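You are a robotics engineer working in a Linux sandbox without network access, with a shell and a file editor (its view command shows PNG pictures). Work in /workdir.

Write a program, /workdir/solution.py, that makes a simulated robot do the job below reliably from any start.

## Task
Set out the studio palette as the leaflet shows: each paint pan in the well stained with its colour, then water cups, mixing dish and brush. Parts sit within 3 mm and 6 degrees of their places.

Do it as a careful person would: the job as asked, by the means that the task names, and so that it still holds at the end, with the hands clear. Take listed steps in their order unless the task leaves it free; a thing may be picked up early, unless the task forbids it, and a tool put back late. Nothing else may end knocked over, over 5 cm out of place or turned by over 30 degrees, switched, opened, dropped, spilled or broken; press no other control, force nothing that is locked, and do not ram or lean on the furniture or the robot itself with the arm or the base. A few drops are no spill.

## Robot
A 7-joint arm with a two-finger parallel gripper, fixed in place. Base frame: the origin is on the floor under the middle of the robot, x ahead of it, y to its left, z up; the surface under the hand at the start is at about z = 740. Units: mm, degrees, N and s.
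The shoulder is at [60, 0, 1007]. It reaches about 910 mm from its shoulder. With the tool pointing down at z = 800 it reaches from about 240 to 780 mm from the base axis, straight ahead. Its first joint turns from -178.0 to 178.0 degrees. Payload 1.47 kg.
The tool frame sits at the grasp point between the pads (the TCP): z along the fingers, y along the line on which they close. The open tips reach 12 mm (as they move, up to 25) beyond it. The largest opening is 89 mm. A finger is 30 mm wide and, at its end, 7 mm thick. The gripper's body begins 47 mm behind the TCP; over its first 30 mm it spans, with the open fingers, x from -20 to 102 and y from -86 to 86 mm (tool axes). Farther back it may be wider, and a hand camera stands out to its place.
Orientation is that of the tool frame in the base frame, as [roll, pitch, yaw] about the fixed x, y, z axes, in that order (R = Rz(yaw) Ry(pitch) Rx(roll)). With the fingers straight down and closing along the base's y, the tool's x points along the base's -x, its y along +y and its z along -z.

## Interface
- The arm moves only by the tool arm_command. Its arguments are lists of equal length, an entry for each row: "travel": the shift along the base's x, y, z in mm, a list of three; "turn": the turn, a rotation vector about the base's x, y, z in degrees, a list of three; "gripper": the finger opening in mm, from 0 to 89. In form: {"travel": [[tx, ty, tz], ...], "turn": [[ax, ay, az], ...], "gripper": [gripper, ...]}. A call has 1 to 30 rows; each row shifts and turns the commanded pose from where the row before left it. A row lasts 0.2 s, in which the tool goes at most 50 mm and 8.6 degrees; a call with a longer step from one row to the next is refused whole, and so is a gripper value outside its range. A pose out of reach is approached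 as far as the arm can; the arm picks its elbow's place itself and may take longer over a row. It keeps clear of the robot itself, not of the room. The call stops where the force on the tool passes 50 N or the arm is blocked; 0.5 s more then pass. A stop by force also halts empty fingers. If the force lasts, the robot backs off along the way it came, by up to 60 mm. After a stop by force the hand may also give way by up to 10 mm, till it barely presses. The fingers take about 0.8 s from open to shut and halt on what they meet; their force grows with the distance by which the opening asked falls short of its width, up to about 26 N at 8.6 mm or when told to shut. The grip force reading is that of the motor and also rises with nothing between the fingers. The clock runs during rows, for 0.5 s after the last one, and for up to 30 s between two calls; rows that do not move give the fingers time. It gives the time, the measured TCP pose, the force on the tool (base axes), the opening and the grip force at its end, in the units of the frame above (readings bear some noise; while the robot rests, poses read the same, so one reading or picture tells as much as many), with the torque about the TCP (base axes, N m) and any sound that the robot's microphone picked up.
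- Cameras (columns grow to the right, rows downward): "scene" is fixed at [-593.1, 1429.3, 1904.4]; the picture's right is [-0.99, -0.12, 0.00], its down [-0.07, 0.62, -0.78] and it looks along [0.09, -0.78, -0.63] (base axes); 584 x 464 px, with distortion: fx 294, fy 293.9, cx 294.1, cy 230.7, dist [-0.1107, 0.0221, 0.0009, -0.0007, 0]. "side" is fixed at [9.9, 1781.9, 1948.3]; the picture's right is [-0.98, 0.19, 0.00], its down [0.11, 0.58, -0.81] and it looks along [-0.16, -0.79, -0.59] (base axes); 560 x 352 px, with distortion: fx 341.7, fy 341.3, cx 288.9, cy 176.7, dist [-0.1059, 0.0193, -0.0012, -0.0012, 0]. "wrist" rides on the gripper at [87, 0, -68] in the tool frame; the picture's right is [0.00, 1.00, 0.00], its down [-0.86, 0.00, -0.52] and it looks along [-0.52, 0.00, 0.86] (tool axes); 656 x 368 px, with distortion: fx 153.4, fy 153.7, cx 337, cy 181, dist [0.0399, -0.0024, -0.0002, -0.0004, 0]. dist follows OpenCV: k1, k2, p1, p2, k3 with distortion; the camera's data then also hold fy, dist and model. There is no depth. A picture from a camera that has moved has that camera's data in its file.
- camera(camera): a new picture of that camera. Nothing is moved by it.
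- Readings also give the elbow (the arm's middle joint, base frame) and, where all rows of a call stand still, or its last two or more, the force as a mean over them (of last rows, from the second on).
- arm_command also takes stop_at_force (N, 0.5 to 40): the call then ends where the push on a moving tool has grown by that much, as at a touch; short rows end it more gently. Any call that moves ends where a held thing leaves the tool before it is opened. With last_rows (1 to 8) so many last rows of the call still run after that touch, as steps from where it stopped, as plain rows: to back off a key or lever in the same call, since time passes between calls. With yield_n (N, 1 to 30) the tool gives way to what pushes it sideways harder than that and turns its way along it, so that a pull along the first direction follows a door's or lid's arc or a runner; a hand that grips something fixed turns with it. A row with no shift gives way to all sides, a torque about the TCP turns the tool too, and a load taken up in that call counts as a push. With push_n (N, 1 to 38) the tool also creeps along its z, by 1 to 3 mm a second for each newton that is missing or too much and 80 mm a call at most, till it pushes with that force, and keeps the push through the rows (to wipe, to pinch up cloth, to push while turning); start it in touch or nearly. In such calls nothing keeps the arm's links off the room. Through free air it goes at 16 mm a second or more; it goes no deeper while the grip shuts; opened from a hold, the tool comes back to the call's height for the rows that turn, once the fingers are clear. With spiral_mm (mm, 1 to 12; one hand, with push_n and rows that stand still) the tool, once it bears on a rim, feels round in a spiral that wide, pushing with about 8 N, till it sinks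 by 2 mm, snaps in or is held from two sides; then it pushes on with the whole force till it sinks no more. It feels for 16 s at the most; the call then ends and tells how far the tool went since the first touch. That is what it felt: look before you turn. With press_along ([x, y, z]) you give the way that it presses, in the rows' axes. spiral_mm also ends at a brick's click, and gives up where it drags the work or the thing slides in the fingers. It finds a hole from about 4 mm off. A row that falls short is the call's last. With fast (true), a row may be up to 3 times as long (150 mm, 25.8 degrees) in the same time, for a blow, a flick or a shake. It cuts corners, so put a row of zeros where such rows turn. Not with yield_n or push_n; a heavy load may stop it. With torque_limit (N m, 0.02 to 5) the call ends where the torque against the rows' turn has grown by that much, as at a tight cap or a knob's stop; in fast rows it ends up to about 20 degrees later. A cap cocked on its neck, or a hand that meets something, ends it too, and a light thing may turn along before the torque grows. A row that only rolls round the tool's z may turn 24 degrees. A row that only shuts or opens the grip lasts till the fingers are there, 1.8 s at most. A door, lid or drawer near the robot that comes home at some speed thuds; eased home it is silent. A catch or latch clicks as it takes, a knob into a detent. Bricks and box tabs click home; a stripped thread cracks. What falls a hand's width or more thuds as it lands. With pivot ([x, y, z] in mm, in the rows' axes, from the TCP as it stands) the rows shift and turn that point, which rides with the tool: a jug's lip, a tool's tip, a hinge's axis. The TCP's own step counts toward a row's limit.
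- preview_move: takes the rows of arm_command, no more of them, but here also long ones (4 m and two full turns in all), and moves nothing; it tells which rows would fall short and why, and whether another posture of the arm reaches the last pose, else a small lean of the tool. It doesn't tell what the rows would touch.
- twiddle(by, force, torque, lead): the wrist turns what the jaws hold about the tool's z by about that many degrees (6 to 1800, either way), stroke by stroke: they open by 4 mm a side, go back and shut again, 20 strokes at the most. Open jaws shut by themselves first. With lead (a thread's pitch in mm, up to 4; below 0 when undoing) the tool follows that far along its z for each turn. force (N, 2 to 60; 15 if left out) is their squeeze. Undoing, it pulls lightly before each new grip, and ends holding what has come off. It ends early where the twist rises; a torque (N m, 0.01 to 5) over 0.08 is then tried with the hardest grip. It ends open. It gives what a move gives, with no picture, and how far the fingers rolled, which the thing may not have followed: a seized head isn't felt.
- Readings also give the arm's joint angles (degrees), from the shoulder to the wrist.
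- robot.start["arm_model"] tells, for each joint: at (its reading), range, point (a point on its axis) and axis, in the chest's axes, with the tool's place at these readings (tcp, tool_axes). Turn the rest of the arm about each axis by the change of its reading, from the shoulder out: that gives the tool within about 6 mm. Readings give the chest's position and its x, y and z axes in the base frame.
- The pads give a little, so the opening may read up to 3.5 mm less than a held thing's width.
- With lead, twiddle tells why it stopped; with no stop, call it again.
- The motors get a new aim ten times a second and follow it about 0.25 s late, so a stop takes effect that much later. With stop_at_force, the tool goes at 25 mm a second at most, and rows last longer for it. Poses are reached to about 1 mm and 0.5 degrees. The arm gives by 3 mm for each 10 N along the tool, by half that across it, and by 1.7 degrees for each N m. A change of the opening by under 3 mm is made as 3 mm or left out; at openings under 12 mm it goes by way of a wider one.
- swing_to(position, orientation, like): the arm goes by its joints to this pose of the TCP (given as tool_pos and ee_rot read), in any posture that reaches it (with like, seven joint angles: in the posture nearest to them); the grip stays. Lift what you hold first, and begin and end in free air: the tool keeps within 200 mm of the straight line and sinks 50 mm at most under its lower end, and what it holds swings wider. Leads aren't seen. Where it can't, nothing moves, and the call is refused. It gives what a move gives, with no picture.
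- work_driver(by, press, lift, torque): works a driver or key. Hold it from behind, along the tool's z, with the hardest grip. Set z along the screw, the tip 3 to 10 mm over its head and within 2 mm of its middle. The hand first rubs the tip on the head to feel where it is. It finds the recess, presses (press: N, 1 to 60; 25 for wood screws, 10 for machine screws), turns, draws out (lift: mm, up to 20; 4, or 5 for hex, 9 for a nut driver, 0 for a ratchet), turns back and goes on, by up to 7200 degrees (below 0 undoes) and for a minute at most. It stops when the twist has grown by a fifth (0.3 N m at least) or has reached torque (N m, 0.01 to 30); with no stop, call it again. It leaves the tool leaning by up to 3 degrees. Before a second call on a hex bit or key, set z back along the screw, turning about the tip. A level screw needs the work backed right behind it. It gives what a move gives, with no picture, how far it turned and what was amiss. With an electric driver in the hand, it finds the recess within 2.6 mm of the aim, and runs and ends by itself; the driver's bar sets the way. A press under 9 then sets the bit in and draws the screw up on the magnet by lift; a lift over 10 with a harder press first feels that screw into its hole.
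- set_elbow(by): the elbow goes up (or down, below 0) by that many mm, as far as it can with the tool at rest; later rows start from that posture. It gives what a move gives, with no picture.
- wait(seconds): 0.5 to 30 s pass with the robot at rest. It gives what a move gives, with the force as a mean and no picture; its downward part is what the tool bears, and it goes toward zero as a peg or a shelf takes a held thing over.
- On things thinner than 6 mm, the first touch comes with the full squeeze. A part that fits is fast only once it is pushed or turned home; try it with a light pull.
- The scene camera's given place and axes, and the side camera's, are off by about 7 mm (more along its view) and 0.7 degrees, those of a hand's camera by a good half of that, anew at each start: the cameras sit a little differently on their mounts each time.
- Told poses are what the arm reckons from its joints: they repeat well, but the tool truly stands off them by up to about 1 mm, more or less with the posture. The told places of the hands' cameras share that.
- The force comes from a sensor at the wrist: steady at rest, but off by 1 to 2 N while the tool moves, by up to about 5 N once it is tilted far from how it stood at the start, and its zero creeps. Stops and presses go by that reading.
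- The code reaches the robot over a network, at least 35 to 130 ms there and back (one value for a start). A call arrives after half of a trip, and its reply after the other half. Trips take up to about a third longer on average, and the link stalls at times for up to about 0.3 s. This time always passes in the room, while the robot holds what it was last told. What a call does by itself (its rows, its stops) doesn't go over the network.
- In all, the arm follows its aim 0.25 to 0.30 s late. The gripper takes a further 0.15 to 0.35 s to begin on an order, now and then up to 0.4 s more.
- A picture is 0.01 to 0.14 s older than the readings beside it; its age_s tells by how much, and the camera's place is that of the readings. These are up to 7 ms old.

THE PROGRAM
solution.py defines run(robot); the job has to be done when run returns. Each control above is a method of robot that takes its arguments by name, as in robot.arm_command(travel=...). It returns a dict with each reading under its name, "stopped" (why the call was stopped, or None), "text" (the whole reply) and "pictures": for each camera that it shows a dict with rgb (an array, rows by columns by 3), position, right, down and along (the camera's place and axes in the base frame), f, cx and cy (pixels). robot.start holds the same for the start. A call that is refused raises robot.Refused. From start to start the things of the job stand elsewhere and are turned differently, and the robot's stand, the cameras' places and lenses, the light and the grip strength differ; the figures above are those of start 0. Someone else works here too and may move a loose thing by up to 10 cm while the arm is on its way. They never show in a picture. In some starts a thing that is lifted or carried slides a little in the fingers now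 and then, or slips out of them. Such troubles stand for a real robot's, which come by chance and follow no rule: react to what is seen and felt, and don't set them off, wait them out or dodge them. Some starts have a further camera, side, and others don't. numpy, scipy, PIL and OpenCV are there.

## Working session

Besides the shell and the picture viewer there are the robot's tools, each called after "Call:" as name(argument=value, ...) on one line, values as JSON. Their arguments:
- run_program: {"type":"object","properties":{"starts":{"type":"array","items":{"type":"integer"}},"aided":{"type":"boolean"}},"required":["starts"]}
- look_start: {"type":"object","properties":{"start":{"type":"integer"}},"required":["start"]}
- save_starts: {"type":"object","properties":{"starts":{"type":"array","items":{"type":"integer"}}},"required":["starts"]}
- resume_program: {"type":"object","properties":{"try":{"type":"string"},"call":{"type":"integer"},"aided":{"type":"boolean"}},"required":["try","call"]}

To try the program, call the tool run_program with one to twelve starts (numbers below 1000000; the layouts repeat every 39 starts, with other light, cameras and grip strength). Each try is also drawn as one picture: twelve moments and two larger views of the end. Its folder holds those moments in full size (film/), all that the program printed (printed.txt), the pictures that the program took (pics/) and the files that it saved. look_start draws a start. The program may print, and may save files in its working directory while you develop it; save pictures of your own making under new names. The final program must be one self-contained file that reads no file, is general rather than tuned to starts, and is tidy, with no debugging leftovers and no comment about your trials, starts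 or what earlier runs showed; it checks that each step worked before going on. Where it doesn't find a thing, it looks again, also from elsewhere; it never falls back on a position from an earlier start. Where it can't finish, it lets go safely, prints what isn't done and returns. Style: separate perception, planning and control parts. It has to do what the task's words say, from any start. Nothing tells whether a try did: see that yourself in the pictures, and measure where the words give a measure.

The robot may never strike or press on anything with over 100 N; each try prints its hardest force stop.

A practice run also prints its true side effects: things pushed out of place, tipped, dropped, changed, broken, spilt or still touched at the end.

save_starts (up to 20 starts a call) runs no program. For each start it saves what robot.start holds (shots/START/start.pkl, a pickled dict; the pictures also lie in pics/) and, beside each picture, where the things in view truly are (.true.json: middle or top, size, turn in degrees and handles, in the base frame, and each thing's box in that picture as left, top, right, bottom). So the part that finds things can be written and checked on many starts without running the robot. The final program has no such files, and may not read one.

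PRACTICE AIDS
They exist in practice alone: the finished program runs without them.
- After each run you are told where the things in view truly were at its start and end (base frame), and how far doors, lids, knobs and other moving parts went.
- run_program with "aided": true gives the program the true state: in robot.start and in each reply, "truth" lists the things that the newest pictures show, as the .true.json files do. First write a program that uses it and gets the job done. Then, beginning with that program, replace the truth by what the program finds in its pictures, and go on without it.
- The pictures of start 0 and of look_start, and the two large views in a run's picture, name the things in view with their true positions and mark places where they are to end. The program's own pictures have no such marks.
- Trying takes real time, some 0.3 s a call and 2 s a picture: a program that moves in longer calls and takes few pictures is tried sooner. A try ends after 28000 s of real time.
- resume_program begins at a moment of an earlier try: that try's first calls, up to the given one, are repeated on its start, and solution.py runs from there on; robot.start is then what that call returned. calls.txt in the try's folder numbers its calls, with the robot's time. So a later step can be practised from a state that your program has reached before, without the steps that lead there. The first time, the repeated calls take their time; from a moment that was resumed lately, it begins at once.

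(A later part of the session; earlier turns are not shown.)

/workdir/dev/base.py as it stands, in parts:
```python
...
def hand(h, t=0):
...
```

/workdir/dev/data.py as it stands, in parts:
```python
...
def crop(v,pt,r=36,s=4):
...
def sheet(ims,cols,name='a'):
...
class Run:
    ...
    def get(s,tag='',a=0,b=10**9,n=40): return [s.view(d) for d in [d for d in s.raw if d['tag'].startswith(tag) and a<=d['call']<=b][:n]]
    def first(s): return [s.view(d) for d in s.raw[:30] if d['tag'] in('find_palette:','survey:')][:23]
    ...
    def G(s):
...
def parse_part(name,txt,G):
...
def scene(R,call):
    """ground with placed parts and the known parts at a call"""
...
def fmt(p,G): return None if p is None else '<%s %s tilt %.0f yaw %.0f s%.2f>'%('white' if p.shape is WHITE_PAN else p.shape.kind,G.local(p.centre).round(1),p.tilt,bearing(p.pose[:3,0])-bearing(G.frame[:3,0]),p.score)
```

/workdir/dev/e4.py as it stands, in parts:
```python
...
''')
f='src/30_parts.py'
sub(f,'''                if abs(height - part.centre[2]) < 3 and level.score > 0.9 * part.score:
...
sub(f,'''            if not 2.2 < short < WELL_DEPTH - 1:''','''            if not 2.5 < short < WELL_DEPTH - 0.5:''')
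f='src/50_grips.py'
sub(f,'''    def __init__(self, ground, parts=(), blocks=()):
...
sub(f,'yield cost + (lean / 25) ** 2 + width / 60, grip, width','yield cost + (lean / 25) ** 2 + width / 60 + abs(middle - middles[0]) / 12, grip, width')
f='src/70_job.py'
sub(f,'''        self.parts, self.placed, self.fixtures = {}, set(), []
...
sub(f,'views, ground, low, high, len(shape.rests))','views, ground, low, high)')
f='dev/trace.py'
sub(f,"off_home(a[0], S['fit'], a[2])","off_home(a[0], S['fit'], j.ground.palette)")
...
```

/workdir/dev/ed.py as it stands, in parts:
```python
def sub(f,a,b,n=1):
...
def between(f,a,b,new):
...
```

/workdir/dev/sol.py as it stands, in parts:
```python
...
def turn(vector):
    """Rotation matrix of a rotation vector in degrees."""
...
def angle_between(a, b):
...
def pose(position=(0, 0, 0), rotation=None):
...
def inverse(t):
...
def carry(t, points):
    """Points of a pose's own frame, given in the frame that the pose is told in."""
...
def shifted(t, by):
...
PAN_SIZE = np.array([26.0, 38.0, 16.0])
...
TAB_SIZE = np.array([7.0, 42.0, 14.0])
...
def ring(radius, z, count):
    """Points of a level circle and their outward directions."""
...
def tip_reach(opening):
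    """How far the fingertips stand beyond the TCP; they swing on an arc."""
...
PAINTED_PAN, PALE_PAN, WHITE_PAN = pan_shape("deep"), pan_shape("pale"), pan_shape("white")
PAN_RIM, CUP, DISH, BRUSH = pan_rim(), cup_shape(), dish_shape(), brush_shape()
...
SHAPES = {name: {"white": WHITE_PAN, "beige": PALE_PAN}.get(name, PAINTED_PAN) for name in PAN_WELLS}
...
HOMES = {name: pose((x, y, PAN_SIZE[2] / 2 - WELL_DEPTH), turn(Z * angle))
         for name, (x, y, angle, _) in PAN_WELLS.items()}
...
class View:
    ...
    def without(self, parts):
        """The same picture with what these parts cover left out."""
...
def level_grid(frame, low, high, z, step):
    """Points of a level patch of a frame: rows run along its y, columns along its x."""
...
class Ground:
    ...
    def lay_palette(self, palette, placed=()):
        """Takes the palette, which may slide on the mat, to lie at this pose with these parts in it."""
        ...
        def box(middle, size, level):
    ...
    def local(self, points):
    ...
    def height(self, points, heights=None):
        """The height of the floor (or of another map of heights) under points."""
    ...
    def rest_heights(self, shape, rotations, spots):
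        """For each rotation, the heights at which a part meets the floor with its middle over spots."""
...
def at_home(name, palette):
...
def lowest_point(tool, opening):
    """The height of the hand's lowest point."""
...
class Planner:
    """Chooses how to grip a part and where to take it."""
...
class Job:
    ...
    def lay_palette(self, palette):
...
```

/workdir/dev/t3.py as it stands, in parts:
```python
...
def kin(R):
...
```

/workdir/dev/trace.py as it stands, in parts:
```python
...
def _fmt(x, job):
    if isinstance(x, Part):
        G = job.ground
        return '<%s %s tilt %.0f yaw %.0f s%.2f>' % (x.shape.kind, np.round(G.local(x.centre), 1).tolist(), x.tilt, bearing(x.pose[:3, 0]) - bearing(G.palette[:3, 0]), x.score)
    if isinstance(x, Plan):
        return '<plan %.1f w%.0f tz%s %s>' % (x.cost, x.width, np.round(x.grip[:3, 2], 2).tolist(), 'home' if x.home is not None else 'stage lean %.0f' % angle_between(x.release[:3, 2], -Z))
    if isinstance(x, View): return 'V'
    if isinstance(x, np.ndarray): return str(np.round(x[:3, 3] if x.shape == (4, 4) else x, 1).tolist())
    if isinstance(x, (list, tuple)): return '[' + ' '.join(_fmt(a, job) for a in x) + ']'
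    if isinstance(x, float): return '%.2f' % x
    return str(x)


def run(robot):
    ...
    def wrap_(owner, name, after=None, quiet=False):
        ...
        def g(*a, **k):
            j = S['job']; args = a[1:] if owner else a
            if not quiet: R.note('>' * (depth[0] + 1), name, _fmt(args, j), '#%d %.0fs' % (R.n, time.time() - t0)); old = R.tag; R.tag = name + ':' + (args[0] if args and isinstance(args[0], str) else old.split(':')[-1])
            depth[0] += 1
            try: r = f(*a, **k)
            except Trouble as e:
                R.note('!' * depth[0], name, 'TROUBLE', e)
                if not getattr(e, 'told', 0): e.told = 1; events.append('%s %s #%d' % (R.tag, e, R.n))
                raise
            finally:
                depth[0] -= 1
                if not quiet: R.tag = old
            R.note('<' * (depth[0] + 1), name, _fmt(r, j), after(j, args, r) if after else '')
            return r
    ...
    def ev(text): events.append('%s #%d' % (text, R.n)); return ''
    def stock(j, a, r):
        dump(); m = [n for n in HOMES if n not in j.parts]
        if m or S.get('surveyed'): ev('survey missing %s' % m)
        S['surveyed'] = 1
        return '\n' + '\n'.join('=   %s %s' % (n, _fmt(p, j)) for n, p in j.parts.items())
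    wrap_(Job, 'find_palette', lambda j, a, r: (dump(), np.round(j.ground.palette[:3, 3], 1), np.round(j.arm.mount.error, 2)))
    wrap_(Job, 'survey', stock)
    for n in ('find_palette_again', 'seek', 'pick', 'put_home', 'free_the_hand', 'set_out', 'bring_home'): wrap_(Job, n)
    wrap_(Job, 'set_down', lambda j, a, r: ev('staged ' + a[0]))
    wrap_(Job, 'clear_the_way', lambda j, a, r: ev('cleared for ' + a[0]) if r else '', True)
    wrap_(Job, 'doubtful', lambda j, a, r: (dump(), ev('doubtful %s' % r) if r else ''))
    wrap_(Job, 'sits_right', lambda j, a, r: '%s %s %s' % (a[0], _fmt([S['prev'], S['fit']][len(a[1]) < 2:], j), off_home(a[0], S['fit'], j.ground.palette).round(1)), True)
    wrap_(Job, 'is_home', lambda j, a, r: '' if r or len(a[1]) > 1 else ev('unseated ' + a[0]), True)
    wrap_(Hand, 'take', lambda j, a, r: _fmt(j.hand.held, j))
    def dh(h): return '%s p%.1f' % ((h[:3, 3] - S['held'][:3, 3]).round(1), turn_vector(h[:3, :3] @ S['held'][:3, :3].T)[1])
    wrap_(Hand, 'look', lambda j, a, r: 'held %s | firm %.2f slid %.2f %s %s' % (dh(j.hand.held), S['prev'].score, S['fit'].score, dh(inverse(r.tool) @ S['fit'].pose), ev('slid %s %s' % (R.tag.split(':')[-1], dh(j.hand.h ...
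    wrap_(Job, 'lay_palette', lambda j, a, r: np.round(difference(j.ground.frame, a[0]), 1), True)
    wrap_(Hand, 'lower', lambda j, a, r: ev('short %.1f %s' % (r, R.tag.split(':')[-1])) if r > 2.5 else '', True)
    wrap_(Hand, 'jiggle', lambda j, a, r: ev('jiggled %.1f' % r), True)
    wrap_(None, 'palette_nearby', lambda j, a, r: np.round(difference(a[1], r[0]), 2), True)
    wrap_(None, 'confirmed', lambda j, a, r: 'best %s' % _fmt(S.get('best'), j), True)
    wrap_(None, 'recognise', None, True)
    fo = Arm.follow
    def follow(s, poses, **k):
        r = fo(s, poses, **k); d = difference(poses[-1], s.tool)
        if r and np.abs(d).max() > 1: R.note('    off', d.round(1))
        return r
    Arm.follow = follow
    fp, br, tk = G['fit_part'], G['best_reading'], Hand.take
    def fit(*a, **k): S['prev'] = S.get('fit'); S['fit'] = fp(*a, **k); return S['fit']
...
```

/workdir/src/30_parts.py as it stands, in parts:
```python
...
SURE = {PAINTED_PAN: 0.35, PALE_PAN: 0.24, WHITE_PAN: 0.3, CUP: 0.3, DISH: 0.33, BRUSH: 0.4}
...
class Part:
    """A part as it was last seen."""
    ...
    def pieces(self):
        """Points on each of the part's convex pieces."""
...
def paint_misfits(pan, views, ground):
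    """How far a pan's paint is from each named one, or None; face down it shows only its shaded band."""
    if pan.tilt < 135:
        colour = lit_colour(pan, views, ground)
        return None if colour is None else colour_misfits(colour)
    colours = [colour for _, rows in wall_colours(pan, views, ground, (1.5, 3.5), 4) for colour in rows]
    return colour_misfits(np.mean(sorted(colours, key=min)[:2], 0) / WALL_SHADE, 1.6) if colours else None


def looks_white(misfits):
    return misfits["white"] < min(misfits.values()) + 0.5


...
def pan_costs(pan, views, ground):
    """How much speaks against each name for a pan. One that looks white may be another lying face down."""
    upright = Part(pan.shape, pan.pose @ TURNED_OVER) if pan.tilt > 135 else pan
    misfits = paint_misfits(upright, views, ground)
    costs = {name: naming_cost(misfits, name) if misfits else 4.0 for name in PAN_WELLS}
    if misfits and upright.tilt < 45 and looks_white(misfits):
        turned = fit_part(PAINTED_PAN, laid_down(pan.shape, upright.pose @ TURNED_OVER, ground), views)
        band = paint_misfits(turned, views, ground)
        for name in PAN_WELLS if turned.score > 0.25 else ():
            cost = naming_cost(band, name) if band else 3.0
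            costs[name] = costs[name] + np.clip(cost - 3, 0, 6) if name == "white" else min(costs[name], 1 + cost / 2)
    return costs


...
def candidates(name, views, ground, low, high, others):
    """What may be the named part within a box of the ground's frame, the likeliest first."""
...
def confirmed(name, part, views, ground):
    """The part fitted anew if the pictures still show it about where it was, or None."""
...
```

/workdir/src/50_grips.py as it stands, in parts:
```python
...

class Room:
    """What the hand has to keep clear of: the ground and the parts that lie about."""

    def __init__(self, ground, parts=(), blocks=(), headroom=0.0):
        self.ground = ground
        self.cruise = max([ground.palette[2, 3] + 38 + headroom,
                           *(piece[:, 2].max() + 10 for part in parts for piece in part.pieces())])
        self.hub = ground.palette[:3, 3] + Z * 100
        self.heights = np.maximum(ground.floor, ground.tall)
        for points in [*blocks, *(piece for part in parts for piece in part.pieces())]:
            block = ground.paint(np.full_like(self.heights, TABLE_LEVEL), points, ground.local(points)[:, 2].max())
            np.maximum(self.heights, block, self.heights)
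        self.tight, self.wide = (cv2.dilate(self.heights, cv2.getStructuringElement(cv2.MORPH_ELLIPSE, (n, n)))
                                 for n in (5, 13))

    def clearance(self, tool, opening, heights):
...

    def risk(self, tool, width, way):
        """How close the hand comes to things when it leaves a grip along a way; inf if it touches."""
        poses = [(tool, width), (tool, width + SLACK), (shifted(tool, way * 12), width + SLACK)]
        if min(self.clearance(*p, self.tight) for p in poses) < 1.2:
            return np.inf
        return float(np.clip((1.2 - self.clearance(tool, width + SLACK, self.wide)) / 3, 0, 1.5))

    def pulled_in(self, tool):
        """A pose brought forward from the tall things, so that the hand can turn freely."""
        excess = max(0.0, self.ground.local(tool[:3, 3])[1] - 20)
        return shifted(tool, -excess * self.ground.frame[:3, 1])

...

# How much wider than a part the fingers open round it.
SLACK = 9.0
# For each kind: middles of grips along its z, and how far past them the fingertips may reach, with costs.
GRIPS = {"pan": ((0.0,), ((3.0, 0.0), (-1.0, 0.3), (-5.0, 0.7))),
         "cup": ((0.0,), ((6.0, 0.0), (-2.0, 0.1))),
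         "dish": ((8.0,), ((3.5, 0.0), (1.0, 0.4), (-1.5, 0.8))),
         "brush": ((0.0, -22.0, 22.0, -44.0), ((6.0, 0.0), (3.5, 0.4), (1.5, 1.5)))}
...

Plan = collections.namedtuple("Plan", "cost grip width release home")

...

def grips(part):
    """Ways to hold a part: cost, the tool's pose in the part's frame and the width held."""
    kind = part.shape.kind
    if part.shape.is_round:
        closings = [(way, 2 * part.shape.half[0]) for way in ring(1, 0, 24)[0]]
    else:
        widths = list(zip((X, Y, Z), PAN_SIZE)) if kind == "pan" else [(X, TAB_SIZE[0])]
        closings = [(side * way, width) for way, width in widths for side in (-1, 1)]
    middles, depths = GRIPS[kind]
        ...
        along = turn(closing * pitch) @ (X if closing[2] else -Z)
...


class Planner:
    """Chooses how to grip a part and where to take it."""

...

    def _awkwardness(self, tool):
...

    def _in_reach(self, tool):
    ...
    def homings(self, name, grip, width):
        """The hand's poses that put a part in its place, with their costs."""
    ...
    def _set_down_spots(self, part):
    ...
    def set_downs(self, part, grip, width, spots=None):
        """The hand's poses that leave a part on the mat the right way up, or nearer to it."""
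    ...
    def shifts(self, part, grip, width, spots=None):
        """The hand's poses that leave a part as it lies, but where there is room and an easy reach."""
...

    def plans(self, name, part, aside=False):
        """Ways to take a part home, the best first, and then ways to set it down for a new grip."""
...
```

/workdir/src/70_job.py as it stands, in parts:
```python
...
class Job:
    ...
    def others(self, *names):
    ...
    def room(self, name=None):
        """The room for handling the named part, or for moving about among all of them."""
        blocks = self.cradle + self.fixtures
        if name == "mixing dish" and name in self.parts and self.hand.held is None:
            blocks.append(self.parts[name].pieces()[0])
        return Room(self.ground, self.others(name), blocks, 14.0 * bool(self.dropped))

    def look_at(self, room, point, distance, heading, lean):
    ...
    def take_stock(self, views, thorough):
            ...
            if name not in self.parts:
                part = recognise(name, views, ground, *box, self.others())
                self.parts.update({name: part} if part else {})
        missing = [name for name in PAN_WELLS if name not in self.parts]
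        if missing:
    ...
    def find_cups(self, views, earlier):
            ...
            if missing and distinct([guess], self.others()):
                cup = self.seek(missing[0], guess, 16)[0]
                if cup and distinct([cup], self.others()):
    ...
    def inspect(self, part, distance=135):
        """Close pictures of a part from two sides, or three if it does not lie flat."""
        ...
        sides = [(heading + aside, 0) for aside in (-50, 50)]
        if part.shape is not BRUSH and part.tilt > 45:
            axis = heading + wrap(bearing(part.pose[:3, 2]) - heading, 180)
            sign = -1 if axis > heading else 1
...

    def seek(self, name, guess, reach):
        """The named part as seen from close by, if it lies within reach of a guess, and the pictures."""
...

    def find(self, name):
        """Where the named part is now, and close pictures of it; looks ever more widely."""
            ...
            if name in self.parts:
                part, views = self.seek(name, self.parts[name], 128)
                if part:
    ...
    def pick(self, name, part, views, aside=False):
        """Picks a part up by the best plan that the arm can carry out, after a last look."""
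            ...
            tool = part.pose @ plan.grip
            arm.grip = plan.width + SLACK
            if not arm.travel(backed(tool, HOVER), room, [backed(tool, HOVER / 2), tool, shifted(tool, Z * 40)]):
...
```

```bash
cd /workdir/dev; export OMP_NUM_THREADS=1; cat > e.py <<'E'
from ed import *
f='src/30_parts.py'
sub(f,'(1.5, 3.5), 4)','(1.5, 3.5), 5.5)')
sub(f,'< min(misfits.values()) + 0.5','< min(misfits.values()) + 1')
sub(f,'if turned.score > 0.25 else','if turned.score > 0.35 else')
f='src/50_grips.py'
sub(f,'''        self.tight, self.wide = (cv2.dilate(self.heights, cv2.getStructuringElement(cv2.MORPH_ELLIPSE, (n, n)))
                                 for n in (5, 13))
''','''        self.snug, self.tight, self.wide = (
            cv2.dilate(self.heights, cv2.getStructuringElement(cv2.MORPH_ELLIPSE, (n, n))) for n in (3, 5, 13))
''')
between(f,'    def risk(','    def pulled_in','''    def risk(self, tool, width, way, slack=SLACK):
        """How close the hand comes to things when it leaves a grip along a way; inf if it touches."""
        heights, least = (self.tight, 1.2) if slack == SLACK else (self.snug, 0.7)
        for where, opening in ((tool, width + slack), (tool, width), (shifted(tool, way * 12), width + slack)):
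            if self.clearance(where, opening, heights) < least:
                return np.inf
        return float(np.clip((1.2 - self.clearance(tool, width + slack, self.wide)) / 3, 0, 1.5))

''')
sub(f,'''# How much wider than a part the fingers open round it.
SLACK = 9.0
''','')
sub(f,'''

class Room:''','''
# How much wider than a part the fingers open round it: as a rule, and where room is short.
SLACK, SNUG = 9.0, 5.0


class Room:''')
sub(f,'''"cup": ((0.0,), ((6.0, 0.0), (-2.0, 0.1))),''','''"cup": ((0.0,), ((6.0, 0.0), (-2.0, 0.1), (2.5, 0.8))),''')
sub(f,'"cost grip width release home"','"cost grip width slack release home"')
between(f,'def grips(part)','class Planner','''def pad_area(shape, grip, width):
    """About how much of a pad (in square mm) bears on a box."""
    pad = level_grid(pose(rotation=turn(X * 90)), (-10.5, 0), (11, 15), 0, 1.0) + Z * (tip_reach(width) - 14.5)
    return (np.abs(carry(grip, pad)) < shape.half).all(-1).sum()


def grips(part, cramped=False):
    """Ways to hold a part: cost, the tool's pose in the part's frame and the width held.

    Where it is cramped, a pan may also be held off its middle or by its very top.
    """
    shape, kind = part.shape, part.shape.kind
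    if shape.is_round:
        closings = [(way, 2 * shape.half[0]) for way in ring(1, 0, 24)[0]]
    else:
        widths = list(zip((X, Y, Z), PAN_SIZE)) if kind == "pan" else [(X, TAB_SIZE[0])]
        closings = [(side * way, width) for way, width in widths for side in (-1, 1)]
    middles, depths = GRIPS[kind]
    offsets = (0.0,)
    if cramped and kind == "pan":
        offsets, depths = (0.0, -7.0, 7.0, -14.0, 14.0), (*depths, (-2.7, 0.8), (-9.0, 1.2))
    for (closing, width), pitch in itertools.product(closings, range(-180, 180, 15)):
        along = turn(closing * pitch) @ (X if closing[2] else -Z)
        axes = np.array([np.cross(closing, along), closing, along]).T
        lean = angle_between(part.pose[:3, :3] @ along, -Z)
        if lean > 62 or abs(part.pose[2, :3] @ closing) > 0.7:
            continue
        for middle, (depth, cost), offset in itertools.product(middles, depths, offsets):
            grip = pose(Z * middle + along * (depth - tip_reach(width)) + axes[:, 0] * offset, axes)
            if kind == "pan":
                holds = pad_area(shape, grip, width) > (70 if cramped else 140)
            elif kind == "dish":
                holds = lowest_point(grip, width) > shape.rings[0, 0, 2] + 0.7
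            else:
                holds = depth > 0 or abs(along[2]) > 0.7
            if holds:
                yield cost + (lean / 25) ** 2 + width / 60 + abs(middle - middles[0] + offset) / 12, grip, width


''')
between(f,'    def plans(self','\n\n# ====','''    def _picks(self, part, slack):
        """The grips that there is room for, the best first."""
        picks = []
        for cost, grip, width in grips(part, slack < SLACK):
            tool = part.pose @ grip
            risk = self.room.risk(tool, width, -tool[:3, 2], slack)
            if risk < np.inf:
                picks.append((cost + risk + self._awkwardness(tool), grip, width))
        return sorted(picks, key=lambda pick: pick[0])

    def _best_plans(self, part, picks, slack, ends):
        """The few best plans that join a grip to one of its ends."""
        plans, tried = [], 0
        for cost, grip, width in picks:
            options = sorted((end for end in ends(grip, width) if end[0] < np.inf), key=lambda end: end[0])
            if options and self._in_reach(part.pose @ grip):
                reached = (end for end in options if self._in_reach(end[1]))
                plans += [Plan(cost + more, grip, width, slack, tool, home)
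                          for more, tool, home in itertools.islice(reached, 1)]
                tried += 1
            if tried >= 12:
                break
        return sorted(plans, key=lambda plan: plan.cost)[:4]

    def plans(self, name, part, aside=False):
        """Ways to take a part home, the best first, and then ways to set it down for a new grip."""
        spots = self._set_down_spots(part)
        for slack in (SLACK, SNUG):
            picks = self._picks(part, slack)
            for ends in (lambda grip, width: self.homings(name, grip, width),
                         lambda grip, width: self.set_downs(part, grip, width, spots),
                         lambda grip, width: self.shifts(part, grip, width, spots))[aside:]:
                yield from self._best_plans(part, picks, slack, ends)
''')
f='src/70_job.py'
sub(f,'''        blocks = self.cradle + self.fixtures
        if name == "mixing dish" and name in self.parts and self.hand.held is None:
            blocks.append(self.parts[name].pieces()[0])
        return Room(self.ground, self.others(name), blocks, 14.0 * bool(self.dropped))
''','''        return Room(self.ground, self.others(name), self.cradle + self.fixtures, 14.0 * bool(self.dropped))
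''')
sub(f,'plan.width + SLACK','plan.width + plan.slack')
sub(f,'''                part = recognise(name, views, ground, *box, self.others())
                self.parts.update({name: part} if part else {})
''','''                found = candidates(name, views, ground, *box, self.others())[:1]
                self.parts.update({name: part for part in found if part.score > SURE[part.shape]})
''')
sub(f,'cup = self.seek(missing[0], guess, 16)[0]','cup = self.look_closely(missing[0], guess)[0]')
sub(f,'''        if part.shape is not BRUSH and part.tilt > 45:
            axis''','''        if part.shape is not BRUSH and part.tilt > 135:
            sides = [(heading + aside, -10) for aside in (-75, 0, 75)]
        elif part.shape is not BRUSH and part.tilt > 45:
            axis''')
between(f,'    def seek(self','    def find(self','''    def nearby(self, name, views, point, reach):
        spot = self.ground.local(point)[:2]
        return candidates(name, views, self.ground, spot - reach, spot + reach, self.others(name)) if views else []

    def look_closely(self, name, guess):
        """The named part if it lies about as guessed, or None, and close pictures of the spot."""
        views = self.inspect(guess)
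        part = confirmed(name, guess, views, self.ground) if views else None
        if part and abs(part.tilt - guess.tilt) < 30:
            return part, views
        for other in self.nearby(name, views, guess.centre, 16)[:1]:
            views = self.inspect(other) + views
            return confirmed(name, other, views, self.ground), views
        return None, views

    def seek(self, name, guess):
        """The same for a part that may have been moved, or have bounced, some way off."""
        part, views = self.look_closely(name, guess)
        for distance in () if part else (200, 240):
            views = self.inspect(Part(PAINTED_PAN, pose(guess.centre)), distance)
            for other in self.nearby(name, views, guess.centre, 128):
                part, views = self.look_closely(name, other)
                if part:
                    return part, views
        return part, views

''')
sub(f,'self.seek(name, self.parts[name], 128)','self.seek(name, self.parts[name])')
f='dev/trace.py'
sub(f,"'find_palette_again', 'seek',","'find_palette_again', 'seek', 'look_closely',")
sub(f,"'recognise'","'candidates'")
sub(f,"R.tag = name + ':'","R.tag = name.replace('look_closely','seek') + ':'")
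sub(f,"'<plan %.1f w%.0f tz%s %s>' % (x.cost, x.width,","'<plan %.1f w%.0f+%.0f tz%s %s>' % (x.cost, x.width, x.slack,")
E
python3 e.py; ./build.sh log.py trace.py drop.py; python3 t1.py | cut -c1-150; python3 t3.py
```

```text
015_start7 pink [140. -94.   8.]
    460 ['<pan [139.8 -94.    8. ] tilt 180 yaw 5 s0.51>'] <pan [139.8 -94.    8. ] tilt 180 yaw 5 s0.51> | other ['<white [139.9 -94.    8. ] tilt 18
    466 ['<pan [139.5 -94.1   8. ] tilt 180 yaw 5 s0.47>'] <pan [139.5 -94.1   8. ] tilt 180 yaw 5 s0.47> | other ['<white [139.6 -92.6   8. ] tilt 0 
    475 ['<pan [139.7 -94.6   8. ] tilt 180 yaw 6 s0.51>'] <pan [139.7 -94.6   8. ] tilt 180 yaw 6 s0.51> | other ['<white [137.5 -93.    8. ] tilt 8 
015_start11 teal [-17.   4.   1.]
    302 ['<pan [-15.5  -0.4   1. ] tilt 180 yaw -58 s0.48>'] <pan [-15.5  -0.4   1. ] tilt 180 yaw -58 s0.48> | other []
    308 ['<pan [-15.4  -0.4   1. ] tilt 180 yaw -58 s0.45>'] <pan [-15.4  -0.4   1. ] tilt 180 yaw -58 s0.45> | other ['<white [-15.   -1.2  -3.1] til
    317 ['<pan [-15.5  -0.2   1. ] tilt 180 yaw -57 s0.43>'] <pan [-15.5  -0.2   1. ] tilt 180 yaw -57 s0.43> | other ['<white [-16.3   1.3   1. ] til
015_start12 purple [ 19. -23.   6.]
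    494 ['<pan [ 17.5 -23.2   5.8] tilt 166 yaw -88 s0.53>'] <pan [ 17.5 -23.2   5.8] tilt 166 yaw -88 s0.53> | other []
    500 ['<pan [ 17.3 -23.1   5.7] tilt 167 yaw -88 s0.48>'] <pan [ 17.3 -23.1   5.7] tilt 167 yaw -88 s0.48> | other ['<white [ 17.5 -23.1   5.2] til
    509 ['<pan [ 17.2 -22.7   5.2] tilt 166 yaw -88 s0.48>'] <pan [ 17.2 -22.7   5.2] tilt 166 yaw -88 s0.48> | other ['<white [ 18.  -22.1   2.2] til
015_start12 brown [-29.  21.   1.]
    687 ['<pan [-29.1  21.5   1. ] tilt 180 yaw -76 s0.40>'] <pan [-29.1  21.5   1. ] tilt 180 yaw -76 s0.40> | other ['<white [-27.6  23.5   6. ] til
    693 ['<pan [-29.2  21.7   1. ] tilt 180 yaw -75 s0.49>'] <pan [-29.2  21.7   1. ] tilt 180 yaw -75 s0.49> | other []
    702 ['<pan [-29.   22.1   1. ] tilt 180 yaw -76 s0.57>'] <pan [-29.   22.1   1. ] tilt 180 yaw -76 s0.57> | other ['<white [-29.   22.2   1. ] til
015_start12 yellow [-214.  -58.   -5.]
    890 ['<pan [-212.7  -57.4    0.4] tilt 170 yaw -78 s0.51>'] <pan [-212.1  -57.2    2.3] tilt 170 yaw -78 s0.49> | other ['<white [-211.7  -57.8   
    896 ['<pan [-213.7  -58.7   -5. ] tilt 180 yaw -76 s0.54>'] <pan [-213.7  -58.7   -5. ] tilt 180 yaw -76 s0.54> | other []
    905 ['<pan [-213.7  -58.6   -5. ] tilt 180 yaw -76 s0.52>'] <pan [-213.8  -58.6   -5. ] tilt 180 yaw -76 s0.52> | other ['<white [-212.7  -58.6   
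015_start12 orange [171. -40.  -5.]
    1041 ['<pan [171.3 -39.4  -5. ] tilt 180 yaw -16 s0.49>'] <pan [171.3 -39.4  -5. ] tilt 180 yaw -16 s0.49> | other []
    1047 [] [] | other ['<white [170.6 -39.8  -5. ] tilt 0 yaw 164 s0.54>']
    1056 ['<pan [171.6 -38.8  -5. ] tilt 180 yaw -17 s0.53>'] <pan [171.6 -38.8  -5. ] tilt 180 yaw -17 s0.53> | other ['<white [170.7 -39.4  -5. ] ti
015_start16 white [-68.  -9.   1.]
    295 ['<white [-69.7  -8.4   1. ] tilt 0 yaw 175 s0.41>'] <white [-69.7  -8.4   1. ] tilt 0 yaw 175 s0.41> | other ['<pan [-69.5 -10.    1. ] tilt 
    301 ['<white [-69.4  -9.6   1. ] tilt 0 yaw 175 s0.44>'] <white [-69.4  -9.6   1. ] tilt 0 yaw 175 s0.44> | other ['<pan [-70.2 -10.7   1. ] tilt 
    310 ['<white [-71.   -8.9   1. ] tilt 0 yaw 175 s0.34>'] <white [-71.   -8.9   1. ] tilt 0 yaw 175 s0.33> | other ['<pan [-69.9 -10.4   1. ] tilt 
015_start16 white [-122.   23.    1.]
    363 ['<white [-122.1   23.2    1. ] tilt 180 yaw -90 s0.29>'] None | other ['<pan [-121.5   22.9    1.7] tilt 173 yaw -92 s0.29>']
    369 ['<white [-120.5   23.5    1. ] tilt 180 yaw -90 s0.25>'] <white [-120.4   23.5    1. ] tilt 180 yaw -90 s0.25> | other []Traceback (most recent call last):
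  File "/workdir/dev/e.py", line 74, in <module>
    between(f,'    def plans(self','\n\n# ====','''    def _picks(self, part, slack):
    ~~~~~~~^^^^^^^^^^^^^^^^^^^^^^^^^^^^^^^^^^^^^^^^^^^^^^^^^^^^^^^^^^^^^^^^^^^^^^^^^^
            """The grips that there is room for, the best first."""
            ^^^^^^^^^^^^^^^^^^^^^^^^^^^^^^^^^^^^^^^^^^^^^^^^^^^^^^^
    ...<30 lines>...
                    yield from self._best_plans(part, picks, slack, ends)
                    ^^^^^^^^^^^^^^^^^^^^^^^^^^^^^^^^^^^^^^^^^^^^^^^^^^^^^
    ''')
    ^^^^
  File "/workdir/dev/ed.py", line 4, in between
    f='/workdir/'+f; s=open(f).read(); i=s.index(a); j=s.index(b,i) if b else len(s); open(f,'w').write(s[:i]+new+s[j:])
                                                       ~~~~~~~^^^^^
ValueError: substring not found
Traceback (most recent call last):
  File "/workdir/dev/t3.py", line 17, in <module>
    t0=time.time(); plans=list(Planner(K,room).plans(name,p))
                          ~~~~^^^^^^^^^^^^^^^^^^^^^^^^^^^^^^^
  File "/workdir/dev/sol.py", line 1566, in plans
    plans += [Plan(cost + more, grip, width, tool, home)
              ~~~~^^^^^^^^^^^^^^^^^^^^^^^^^^^^^^^^^^^^^^
TypeError: Plan.__new__() missing 1 required positional argument: 'home'
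```

```bash
cd /workdir/dev; export OMP_NUM_THREADS=1; python3 - <<'E'
s=open('e.py').read()
i=s.index("between(f,'    def plans(self'")
s="from ed import *\nf='src/50_grips.py'\n"+s[i:].replace("'\\n\\n# ===='","None")
open('e.py','w').write(s)
E
python3 e.py; ./build.sh log.py trace.py drop.py; python3 t3.py; head -8 ../src/60_arm.py
```

```text
015_start5 blue <pan [74.6, 25.5, 6.4] tilt 15 yaw 101 s0.56> <pan [74.4 26.1  6.6] tilt 16 yaw 102 s0.52> 80 best clear 2.0 free 2 plans 18 0.8s
    cost 4.5 w26 [ 0.   0.  26.3] [ 0.  0. -1.] True
    cost 4.6 w26 [ 0.   0.  26.3] [ 0.  0. -1.] True
015_start5 purple <pan [23.8, 42.7, 8.0] tilt 0 yaw 67 s0.56> <pan [23.8 42.7  8. ] tilt 0 yaw 67 s0.56> 80 best clear 1.8 free 4 plans 20 0.9s
    cost 1.4 w38 [-6.6  0.  24.7] [ 0.26  0.   -0.97] False
    cost 2.3 w38 [-6.6  0.  24.7] [ 0.26  0.   -0.97] False
015_start11 yellow <pan [-397.3, -40.8, -16.0] tilt 0 yaw 46 s0.59> <pan [-397.3  -40.8  -16. ] tilt 0 yaw 46 s0.59> 80 best clear 1.4 free 4 plans 12 1.2s
    cost 1.7 w26 [ 0.  14.  26.3] [ 0.  0. -1.] True
    cost 2.1 w26 [ 0.  7. 28.] [ 0.  0. -1.] True
015_start16 white <pan [-121.9, 23.5, -0.9] tilt 7 yaw 91 s0.37> <white [-122.1   23.4   -0.9] tilt 8 yaw 91 s0.36> 70 best clear -2.6 free 0 plans 3 0.3s
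    cost 2.0 w38 [ 7.7  0.  28.6] [-0.26  0.   -0.97] True
    cost 1.5 w38 [ 7.7  0.  28.6] [-0.26  0.   -0.97] False
015_start16 red <pan [122.7, 124.3, -5.0] tilt 0 yaw 53 s0.58> <pan [122.7 124.3  -5. ] tilt 0 yaw 53 s0.58> 80 best clear -1.1 free 0 plans 10 0.8s
    cost 2.6 w26 [ 0.   7.8 29.3] [ 0.   -0.26 -0.97] True
    cost 2.9 w26 [ 0.   7.8 29.3] [ 0.   -0.26 -0.97] True
015_start7 mixing dish <dish [-170.8, 23.4, 17.4] tilt 14 yaw 223 s0.66> <dish [-170.8   23.5   17.4] tilt 13 yaw 223 s0.65> 18 best clear 30.4 free 18 plans 24 0.8s
    cost 0.4 w7 [ 0.   0.  29.5] [ 0.  0. -1.] True
    cost 0.8 w7 [ 0.  0. 32.] [ 0.  0. -1.] True
015_start10 mixing dish <dish [-184.0, 37.3, 13.9] tilt 13 yaw 180 s0.64> <dish [-184.    37.3   14.3] tilt 13 yaw 180 s0.64> 18 best clear 32.3 free 18 plans 24 1.1s
    cost 0.4 w7 [ 0.   0.  29.5] [ 0.  0. -1.] True
    cost 0.8 w7 [ 0.  0. 32.] [ 0.  0. -1.] True
015_start13 mixing dish <dish [-52.9, 8.5, 19.8] tilt 5 yaw 180 s0.61> <dish [-52.9   8.6  19.7] tilt 5 yaw 180 s0.62> 18 best clear 34.1 free 18 plans 24 1.3s
    cost 0.2 w7 [ 0.   0.  29.5] [ 0.  0. -1.] True
    cost 0.6 w7 [ 0.  0. 32.] [ 0.  0. -1.] True
015_start14 mixing dish <dish [-60.3, 5.4, 20.7] tilt 6 yaw 181 s0.60> <dish [-60.1   5.4  20.6] tilt 6 yaw 181 s0.63> 18 best clear 34.9 free 18 plans 24 0.9s
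    cost 0.2 w7 [ 0.   0.  29.5] [ 0.  0. -1.] True
    cost 0.6 w7 [ 0.  0. 32.] [ 0.  0. -1.] True
# =============================================================================
# Control
# =============================================================================


# How far the arm may come to rest from where it is told to be.
STICKING = np.array([0.6, 0.6, 0.6, 0.35, 0.35, 0.35])
```

```bash
cd /workdir/dev; export OMP_NUM_THREADS=1; cat > t6.py <<'E'
from t3 import *
rng=np.random.default_rng(0); names=list(HOMES); cnt=collections.Counter()
for run in ('015_start5','015_start11','015_start14'):
  R=Run(run); K=kin(R); G=R.G
  for it in range(int(sys.argv[1])):
    k=rng.integers(6,16); name=names[k]; placed=set(names[:k]); G.lay_palette(R.F,placed); S=SHAPES[name]
    while True:
        ri=rng.choice([0,1,2,3,4]) if S.kind=='pan' else rng.choice([0,1])
        rot=turn(Z*rng.uniform(0,360))@S.rests[ri][0]; spot=carry(G.frame,(rng.uniform(-195,195),rng.uniform(-165,140),0))
        z=G.rest_heights(S,rot[None],spot[None])[0,0]; p=Part(S,pose((*spot[:2],z),rot))
        pts=p.pieces()[0]; gap=pts[:,2]-G.height(pts)
        if gap.min()<-1 : continue
        if abs(G.height(p.centre)-pts[:,2].min())<1: break
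    room=Room(G,[at_home(n,R.F) for n in placed])
    pl=next(Planner(K,room).plans(name,p),None)
    if pl is None: kind='NONE'
    elif pl.home is not None: kind='home'
    else:
        t=angle_between((pl.release@inverse(pl.grip))[:3,2],Z); kind='to%d'%(round(t/45)*45)
    cnt[S.kind,int(ri),kind,pl and pl.slack]+=1
    if pl is None: print(run,name,fmt(p,G))
for k in sorted(cnt,key=str): print(k,cnt[k])
E
time python3 t6.py 130
```

```text
('cup', 0, 'home', 9.0) 34
('cup', 1, 'home', 9.0) 13
('cup', 1, 'to0', 9.0) 20
('cup', 1, 'to90', 9.0) 4
('pan', 0, 'home', 5.0) 2
('pan', 0, 'home', 9.0) 49
('pan', 0, 'to0', 9.0) 5
('pan', 1, 'to45', 9.0) 52
('pan', 1, 'to90', 9.0) 19
('pan', 2, 'home', 9.0) 13
('pan', 2, 'to0', 9.0) 16
('pan', 2, 'to45', 9.0) 31
('pan', 3, 'to45', 9.0) 62
('pan', 3, 'to90', 9.0) 2
('pan', 4, 'to180', 5.0) 2
('pan', 4, 'to90', 5.0) 2
('pan', 4, 'to90', 9.0) 64
real	1m58.589s
user	1m57.644s
sys	0m0.996s
```

```bash
cd /workdir/dev; export OMP_NUM_THREADS=1; cat > t7.py <<'E'
from data import *
for run,call in [('015_start7',774),('015_start7',1105),('015_start10',568),('015_start10',700),('015_start13',613),('015_start14',721),('015_start14',850),('015_start11',996)]:
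    R=Run(run); G,parts,placed=scene(R,call); txt=open(R.dir+'/log.txt').read()
    m=[m for m in re.finditer(r'> seek \[(\w+ cup) (<.*?>) .*#(\d+)',txt) if int(m[3])>=call][0]; name=m[1]; g=parse_part(name,m[2],G); a=int(m[3])
    vs=R.get('seek',a,a+45,14); s=G.local(g.centre)[:2]; oth=[p for n,p in parts.items() if n!=name]
    print(run,name,m[2],[(v.call,int(np.linalg.norm(v.eye-g.centre))) for v in vs])
    w=[v for v in vs if np.linalg.norm(v.eye-g.centre)>190]
    for grp in (w[:3],w[3:6]):
        if grp: t=time.time(); print('   ',grp[0].call,[fmt(f,G) for f in candidates(name,grp,G,s-128,s+128,oth)],'%.0fs'%(time.time()-t))
    for m in re.finditer(r'> pick \[(\w+ cup) (<.*?>) .*#(\d+)',txt):
        if int(m[3])>call: print('    later',m[1],m[2],m[3]); break
E
time python3 t7.py
```

```text
015_start7 first cup <cup [64.7, 23.2, 10.0] tilt 0 yaw 135 s0.00> [(780, 134), (783, 134), (786, 191), (789, 192), (792, 191), (795, 137), (798, 193), (801, 230), (804, 230), (807, 230), (810, 232)]
    786 ['<cup [-52.7 -46.5  28.8] tilt 76 yaw 176 s0.40>', '<cup [134.8 -84.5  20.3] tilt 71 yaw -90 s0.33>', '<cup [  2.7 -50.1  25.8] tilt 105 yaw 177 s0.32>'] 4s
    798 ['<cup [156.8  55.5  27.4] tilt 111 yaw -4 s0.42>', '<cup [81.9 70.9 29.1] tilt 114 yaw -5 s0.37>', '<cup [121.7  54.3  21.8] tilt 161 yaw -133 s0.35>'] 4s
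    later first cup <cup [221.4, -52.9, 4.0] tilt 0 yaw 45 s0.50> 913
015_start7 second cup <cup [101.6, 28.9, 26.0] tilt 0 yaw -21 s0.00> [(1141, 246), (1144, 126), (1147, 126), (1150, 189), (1153, 191), (1156, 190), (1159, 206), (1162, 171), (1165, 122), (1168, 230), (1171, 230), (1174, 230), (1177, 221), (1180, 182)]
    1141 ['<cup [116.   66.3  22.4] tilt 27 yaw 48 s0.41>', '<cup [ 4.9 67.4 27.1] tilt 109 yaw 187 s0.29>', '<cup [138.5 -92.9  16.7] tilt 117 yaw 14 s0.33>'] 4s
    1159 ['<cup [-0.1 68.8 33.1] tilt 113 yaw -6 s0.34>', '<cup [ 34.8 -57.2  29. ] tilt 98 yaw 17 s0.27>', '<cup [42.3 70.7 30.2] tilt 103 yaw -2 s0.29>'] 3s
015_start10 first cup <cup [85.6, 14.1, 23.0] tilt 0 yaw 120 s0.00> [(574, 136), (577, 136), (580, 200), (583, 201), (586, 200), (589, 240), (592, 240), (595, 240), (598, 213), (601, 183), (604, 133)]
    580 ['<cup [ 4.5 68.6 30. ] tilt 78 yaw 171 s0.37>', '<cup [38.3 69.1 28. ] tilt 90 yaw -86 s0.32>', '<cup [140.3  -0.   22.5] tilt 78 yaw 165 s0.36>'] 4s
    589 ['<cup [-0.3 69.7 32. ] tilt 94 yaw 166 s0.36>', '<cup [ 39.4 -54.9  33.8] tilt 102 yaw 19 s0.35>', '<cup [  2.7 -56.9  33.3] tilt 79 yaw 172 s0.34>'] 3s
    later first cup <cup [110.6, 1.8, 26.0] tilt 0 yaw 45 s0.36> 667
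015_start10 second cup <cup [64.3, -24.1, 10.0] tilt 0 yaw 75 s0.00> [(706, 144), (709, 144), (712, 200), (715, 201), (718, 200), (721, 240), (724, 240), (727, 241)]
    712 ['<cup [ 3.5 60.4 27.9] tilt 90 yaw -90 s0.29>', '<cup [  3.1 -61.4  28. ] tilt 90 yaw -86 s0.27>', '<cup [38.7 60.2 29.8] tilt 75 yaw -5 s0.30>'] 4s
    721 ['<cup [ 1.  64.8 28. ] tilt 90 yaw 87 s0.32>', '<cup [-41.   66.   30.2] tilt 107 yaw 204 s0.35>', '<cup [50.6 59.5 31.7] tilt 90 yaw -83 s0.28>'] 4s
    later second cup <cup [117.1, 27.6, 26.0] tilt 0 yaw 45 s0.43> 787
015_start13 second cup <cup [65.2, -22.9, 10.0] tilt 0 yaw 90 s0.00> [(619, 139), (622, 140), (625, 197), (628, 196), (631, 196), (634, 129), (637, 193), (640, 234), (643, 237), (646, 236), (649, 236), (652, 194), (655, 167), (658, 128)]
    625 ['<cup [-54.8 -61.4  30. ] tilt 72 yaw 177 s0.35>', '<cup [-37.8  63.4  32. ] tilt 110 yaw 4 s0.39>', '<cup [ 5.6 64.5 28. ] tilt 90 yaw 90 s0.30>'] 4s
    637 ['<cup [109.3  11.9  26. ] tilt 0 yaw 46 s0.40>', '<cup [-40.3 -63.3  27.9] tilt 81 yaw 6 s0.39>', '<cup [ 37.4 -68.8  27.5] tilt 69 yaw 170 s0.31>'] 4s
    later second cup <cup [109.3, 12.8, 26.0] tilt 0 yaw 46 s0.49> 715
015_start14 first cup <cup [110.6, 70.9, 26.0] tilt 0 yaw 108 s0.00> [(727, 134), (730, 134), (733, 199), (736, 198), (739, 197), (742, 238), (745, 237), (748, 237)]
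    733 ['<cup [ 9.6 73.4 31.6] tilt 78 yaw 190 s0.39>', '<cup [120.3 -23.9  14.3] tilt 114 yaw 264 s0.44>', '<cup [ 30.1 -45.9  25.6] tilt 90 yaw 268 s0.30>'] 4s
    742 ['<cup [ 4.  73.6 31. ] tilt 78 yaw 189 s0.34>', '<cup [50.6 78.5 28. ] tilt 90 yaw 89 s0.31>', '<cup [  6.8 -53.4  31.9] tilt 109 yaw 184 s0.33>'] 4s
    later first cup <cup [344.8, 149.7, 4.0] tilt 0 yaw 90 s0.55> 814
015_start14 second cup <cup [171.7, 104.4, 10.0] tilt 66 yaw 65 s0.00> [(856, 142), (859, 153), (862, 143), (865, 198), (868, 198), (871, 197), (874, 130), (877, 201), (880, 244), (883, 237), (886, 238), (889, 239), (892, 127), (895, 194)]
    865 ['<cup [130.2  31.6  26.9] tilt 67 yaw 85 s0.32>', '<cup [43.6 77.2 27. ] tilt 83 yaw 177 s0.39>', '<cup [ 63.  -10.3  18.8] tilt 78 yaw 258 s0.36>'] 2s
    877 ['<cup [115.2  -6.8  37.7] tilt 107 yaw 4 s0.37>', '<cup [114.9  30.9  29.5] tilt 114 yaw -86 s0.34>', '<cup [53.3 82.5 29.9] tilt 103 yaw -77 s0.33>'] 2s
    later second cup <cup [168.2, 127.5, 6.0] tilt 90 yaw 120 s0.36> 964
015_start11 first cup <cup [63.9, 24.7, 10.0] tilt 0 yaw 135 s0.00> [(1002, 136), (1005, 137), (1008, 136), (1011, 147), (1014, 134), (1034, 140), (1037, 156), (1040, 159), (1043, 242)]
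    1043 ['<cup [-10.3 -53.9  26.8] tilt 74 yaw 2 s0.41>', '<cup [87.3 29.1 24.9] tilt 103 yaw -8 s0.47>', '<cup [-49.3 -51.9  36.1] tilt 68 yaw 4 s0.41>'] 2s
    later first cup <cup [65.4, 26.3, 15.4] tilt 21 yaw -130 s0.38> 1014
real	1m9.192s
user	1m7.787s
sys	0m1.577s
```

```bash
cd /workdir/dev; export OMP_NUM_THREADS=1; cat > t7.py <<'E'
from data import *
import sys
CUPC=[('015_start7',774,(119,57,24)),('015_start7',1105,(119,57,24)),('015_start10',568,(110.6,1.8,26)),('015_start10',700,(117.1,27.6,26)),('015_start13',613,(109.3,12.8,26)),('015_start14',721,(200,125,6)),('015_start14',850,(168.2,127.5,6))]
def cupcases():
  for run,call,tr in CUPC:
    R=Run(run); G,parts,placed=scene(R,call); txt=open(R.dir+'/log.txt').read()
    m=[m for m in re.finditer(r'> seek \[(\w+ cup) (<.*?>) .*#(\d+)',txt) if int(m[3])>=call][0]; name=m[1]; g=parse_part(name,m[2],G); a=int(m[3])
    vs=R.get('seek',a,a+45,14); s=G.local(g.centre)[:2]; oth=[p for n,p in parts.items() if n!=name]
    w=[v for v in vs if np.linalg.norm(v.eye-g.centre)>188]
    yield R,G,name,s,oth,w,carry(G.frame,tr)
if __name__=='__main__':
  ims=[]
  for R,G,name,s,oth,w,tr in cupcases():
    print(R.name,name,G.local(tr).round())
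    for grp in (w[:3],w[3:6]):
        g2=[v.without(oth) for v in grp]
        if grp: t=time.time(); print('   ',grp[0].call,[fmt(f,G) for f in candidates(name,g2,G,s-128,s+128,oth)],'%.0fs'%(time.time()-t))
    ims+=[crop(v,tr,40,3)[0] for v in (w[:3]+w[:3])[:3]]
  sheet(ims,6)
E
time python3 t7.py
```

```text
015_start7 first cup [119.  57.  24.]
    786 ['<cup [134.8 -84.5  20.3] tilt 71 yaw -90 s0.33>', '<cup [121.9  54.7  21.6] tilt 161 yaw -135 s0.37>', '<cup [ 16.  -50.4  16.8] tilt 104 yaw -101 s0.29>'] 4s
    798 ['<cup [156.8  55.5  27.4] tilt 111 yaw -4 s0.42>', '<cup [119.7  54.7  21.3] tilt 23 yaw 48 s0.37>', '<cup [ 25.6 -24.9  22.4] tilt 106 yaw 175 s0.29>'] 5s
015_start7 second cup [119.  57.  24.]
    1141 ['<cup [ 40.  118.2  12.8] tilt 54 yaw 30 s0.18>', '<cup [116.8  67.5  21.6] tilt 27 yaw 51 s0.29>', '<cup [133.4 -90.8  16.8] tilt 67 yaw 96 s0.20>'] 5s
    1156 ['<cup [135.3 -88.2  23.9] tilt 94 yaw -97 s0.27>', '<cup [-12.3 -54.8  24.9] tilt 106 yaw 34 s0.23>', '<cup [ 7.5 80.4 28. ] tilt 90 yaw -3 s0.30>'] 4s
015_start10 first cup [111.   2.  26.]
    580 ['<cup [138.1   0.8  25.3] tilt 78 yaw 13 s0.31>', '<cup [63.8 72.3 28.2] tilt 104 yaw 87 s0.21>', '<cup [ 35.9 121.   14.9] tilt 77 yaw -95 s0.18>'] 3s
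    589 ['<cup [ 36.5 117.3   6.2] tilt 46 yaw 32 s0.23>', '<cup [-39.2 116.7  13.6] tilt 109 yaw 92 s0.29>', '<cup [138.4   0.3  23.9] tilt 77 yaw 11 s0.38>'] 3s
015_start10 second cup [117.  28.  26.]
    712 ['<cup [19.5 96.4 31.3] tilt 40 yaw 35 s0.25>', '<cup [116.9  28.9  26. ] tilt 0 yaw 45 s0.30>', '<cup [-61.3  50.   21.3] tilt 106 yaw 92 s0.26>'] 5s
    721 ['<cup [140.7  30.   29. ] tilt 82 yaw 169 s0.32>', '<cup [83.  50.7 43.5] tilt 90 yaw 200 s0.21>', '<cup [-27.1  78.8  32.5] tilt 106 yaw 88 s0.29>'] 4s
015_start13 second cup [109.  13.  26.]
    625 ['<cup [139.1  13.9  28. ] tilt 90 yaw 90 s0.26>', '<cup [ 51.9 108.7  21. ] tilt 44 yaw 37 s0.26>', '<cup [76.3 60.  27.4] tilt 65 yaw 83 s0.18>'] 4s
    637 ['<cup [108.9  12.   26. ] tilt 0 yaw 46 s0.36>', '<cup [140.2  15.8  28. ] tilt 90 yaw 97 s0.37>', '<cup [ 24.1 -29.7  24.3] tilt 103 yaw 174 s0.25>'] 3s
015_start14 first cup [200. 125.   6.]
    733 ['<cup [  8.7 -42.4  23.7] tilt 60 yaw -85 s0.36>', '<cup [80.1 85.7 28. ] tilt 90 yaw 180 s0.30>', '<cup [137.7 137.9   6. ] tilt 90 yaw 3 s0.28>'] 4s
    742 ['<cup [32.4 87.4 28. ] tilt 90 yaw -0 s0.23>', '<cup [119.7 141.3  11.2] tilt 122 yaw 191 s0.32>', '<cup [ 60.1 156.7  13.8] tilt 86 yaw 268 s0.32>'] 4s
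015_start14 second cup [168. 128.   6.]
    865 ['<cup [168.5 128.7   6. ] tilt 90 yaw 175 s0.36>', '<cup [ 51.3 123.5   9.7] tilt 73 yaw -85 s0.31>', '<cup [57.1 92.  27.9] tilt 104 yaw -90 s0.33>'] 2s
    877 ['<cup [ 63.8 -25.3  12.9] tilt 78 yaw 109 s0.34>', '<cup [168.3 129.    6. ] tilt 90 yaw 175 s0.25>', '<cup [ 47.3 122.5  11.4] tilt 61 yaw 107 s0.29>'] 2s
real	1m7.865s
user	1m6.451s
sys	0m1.577s
```

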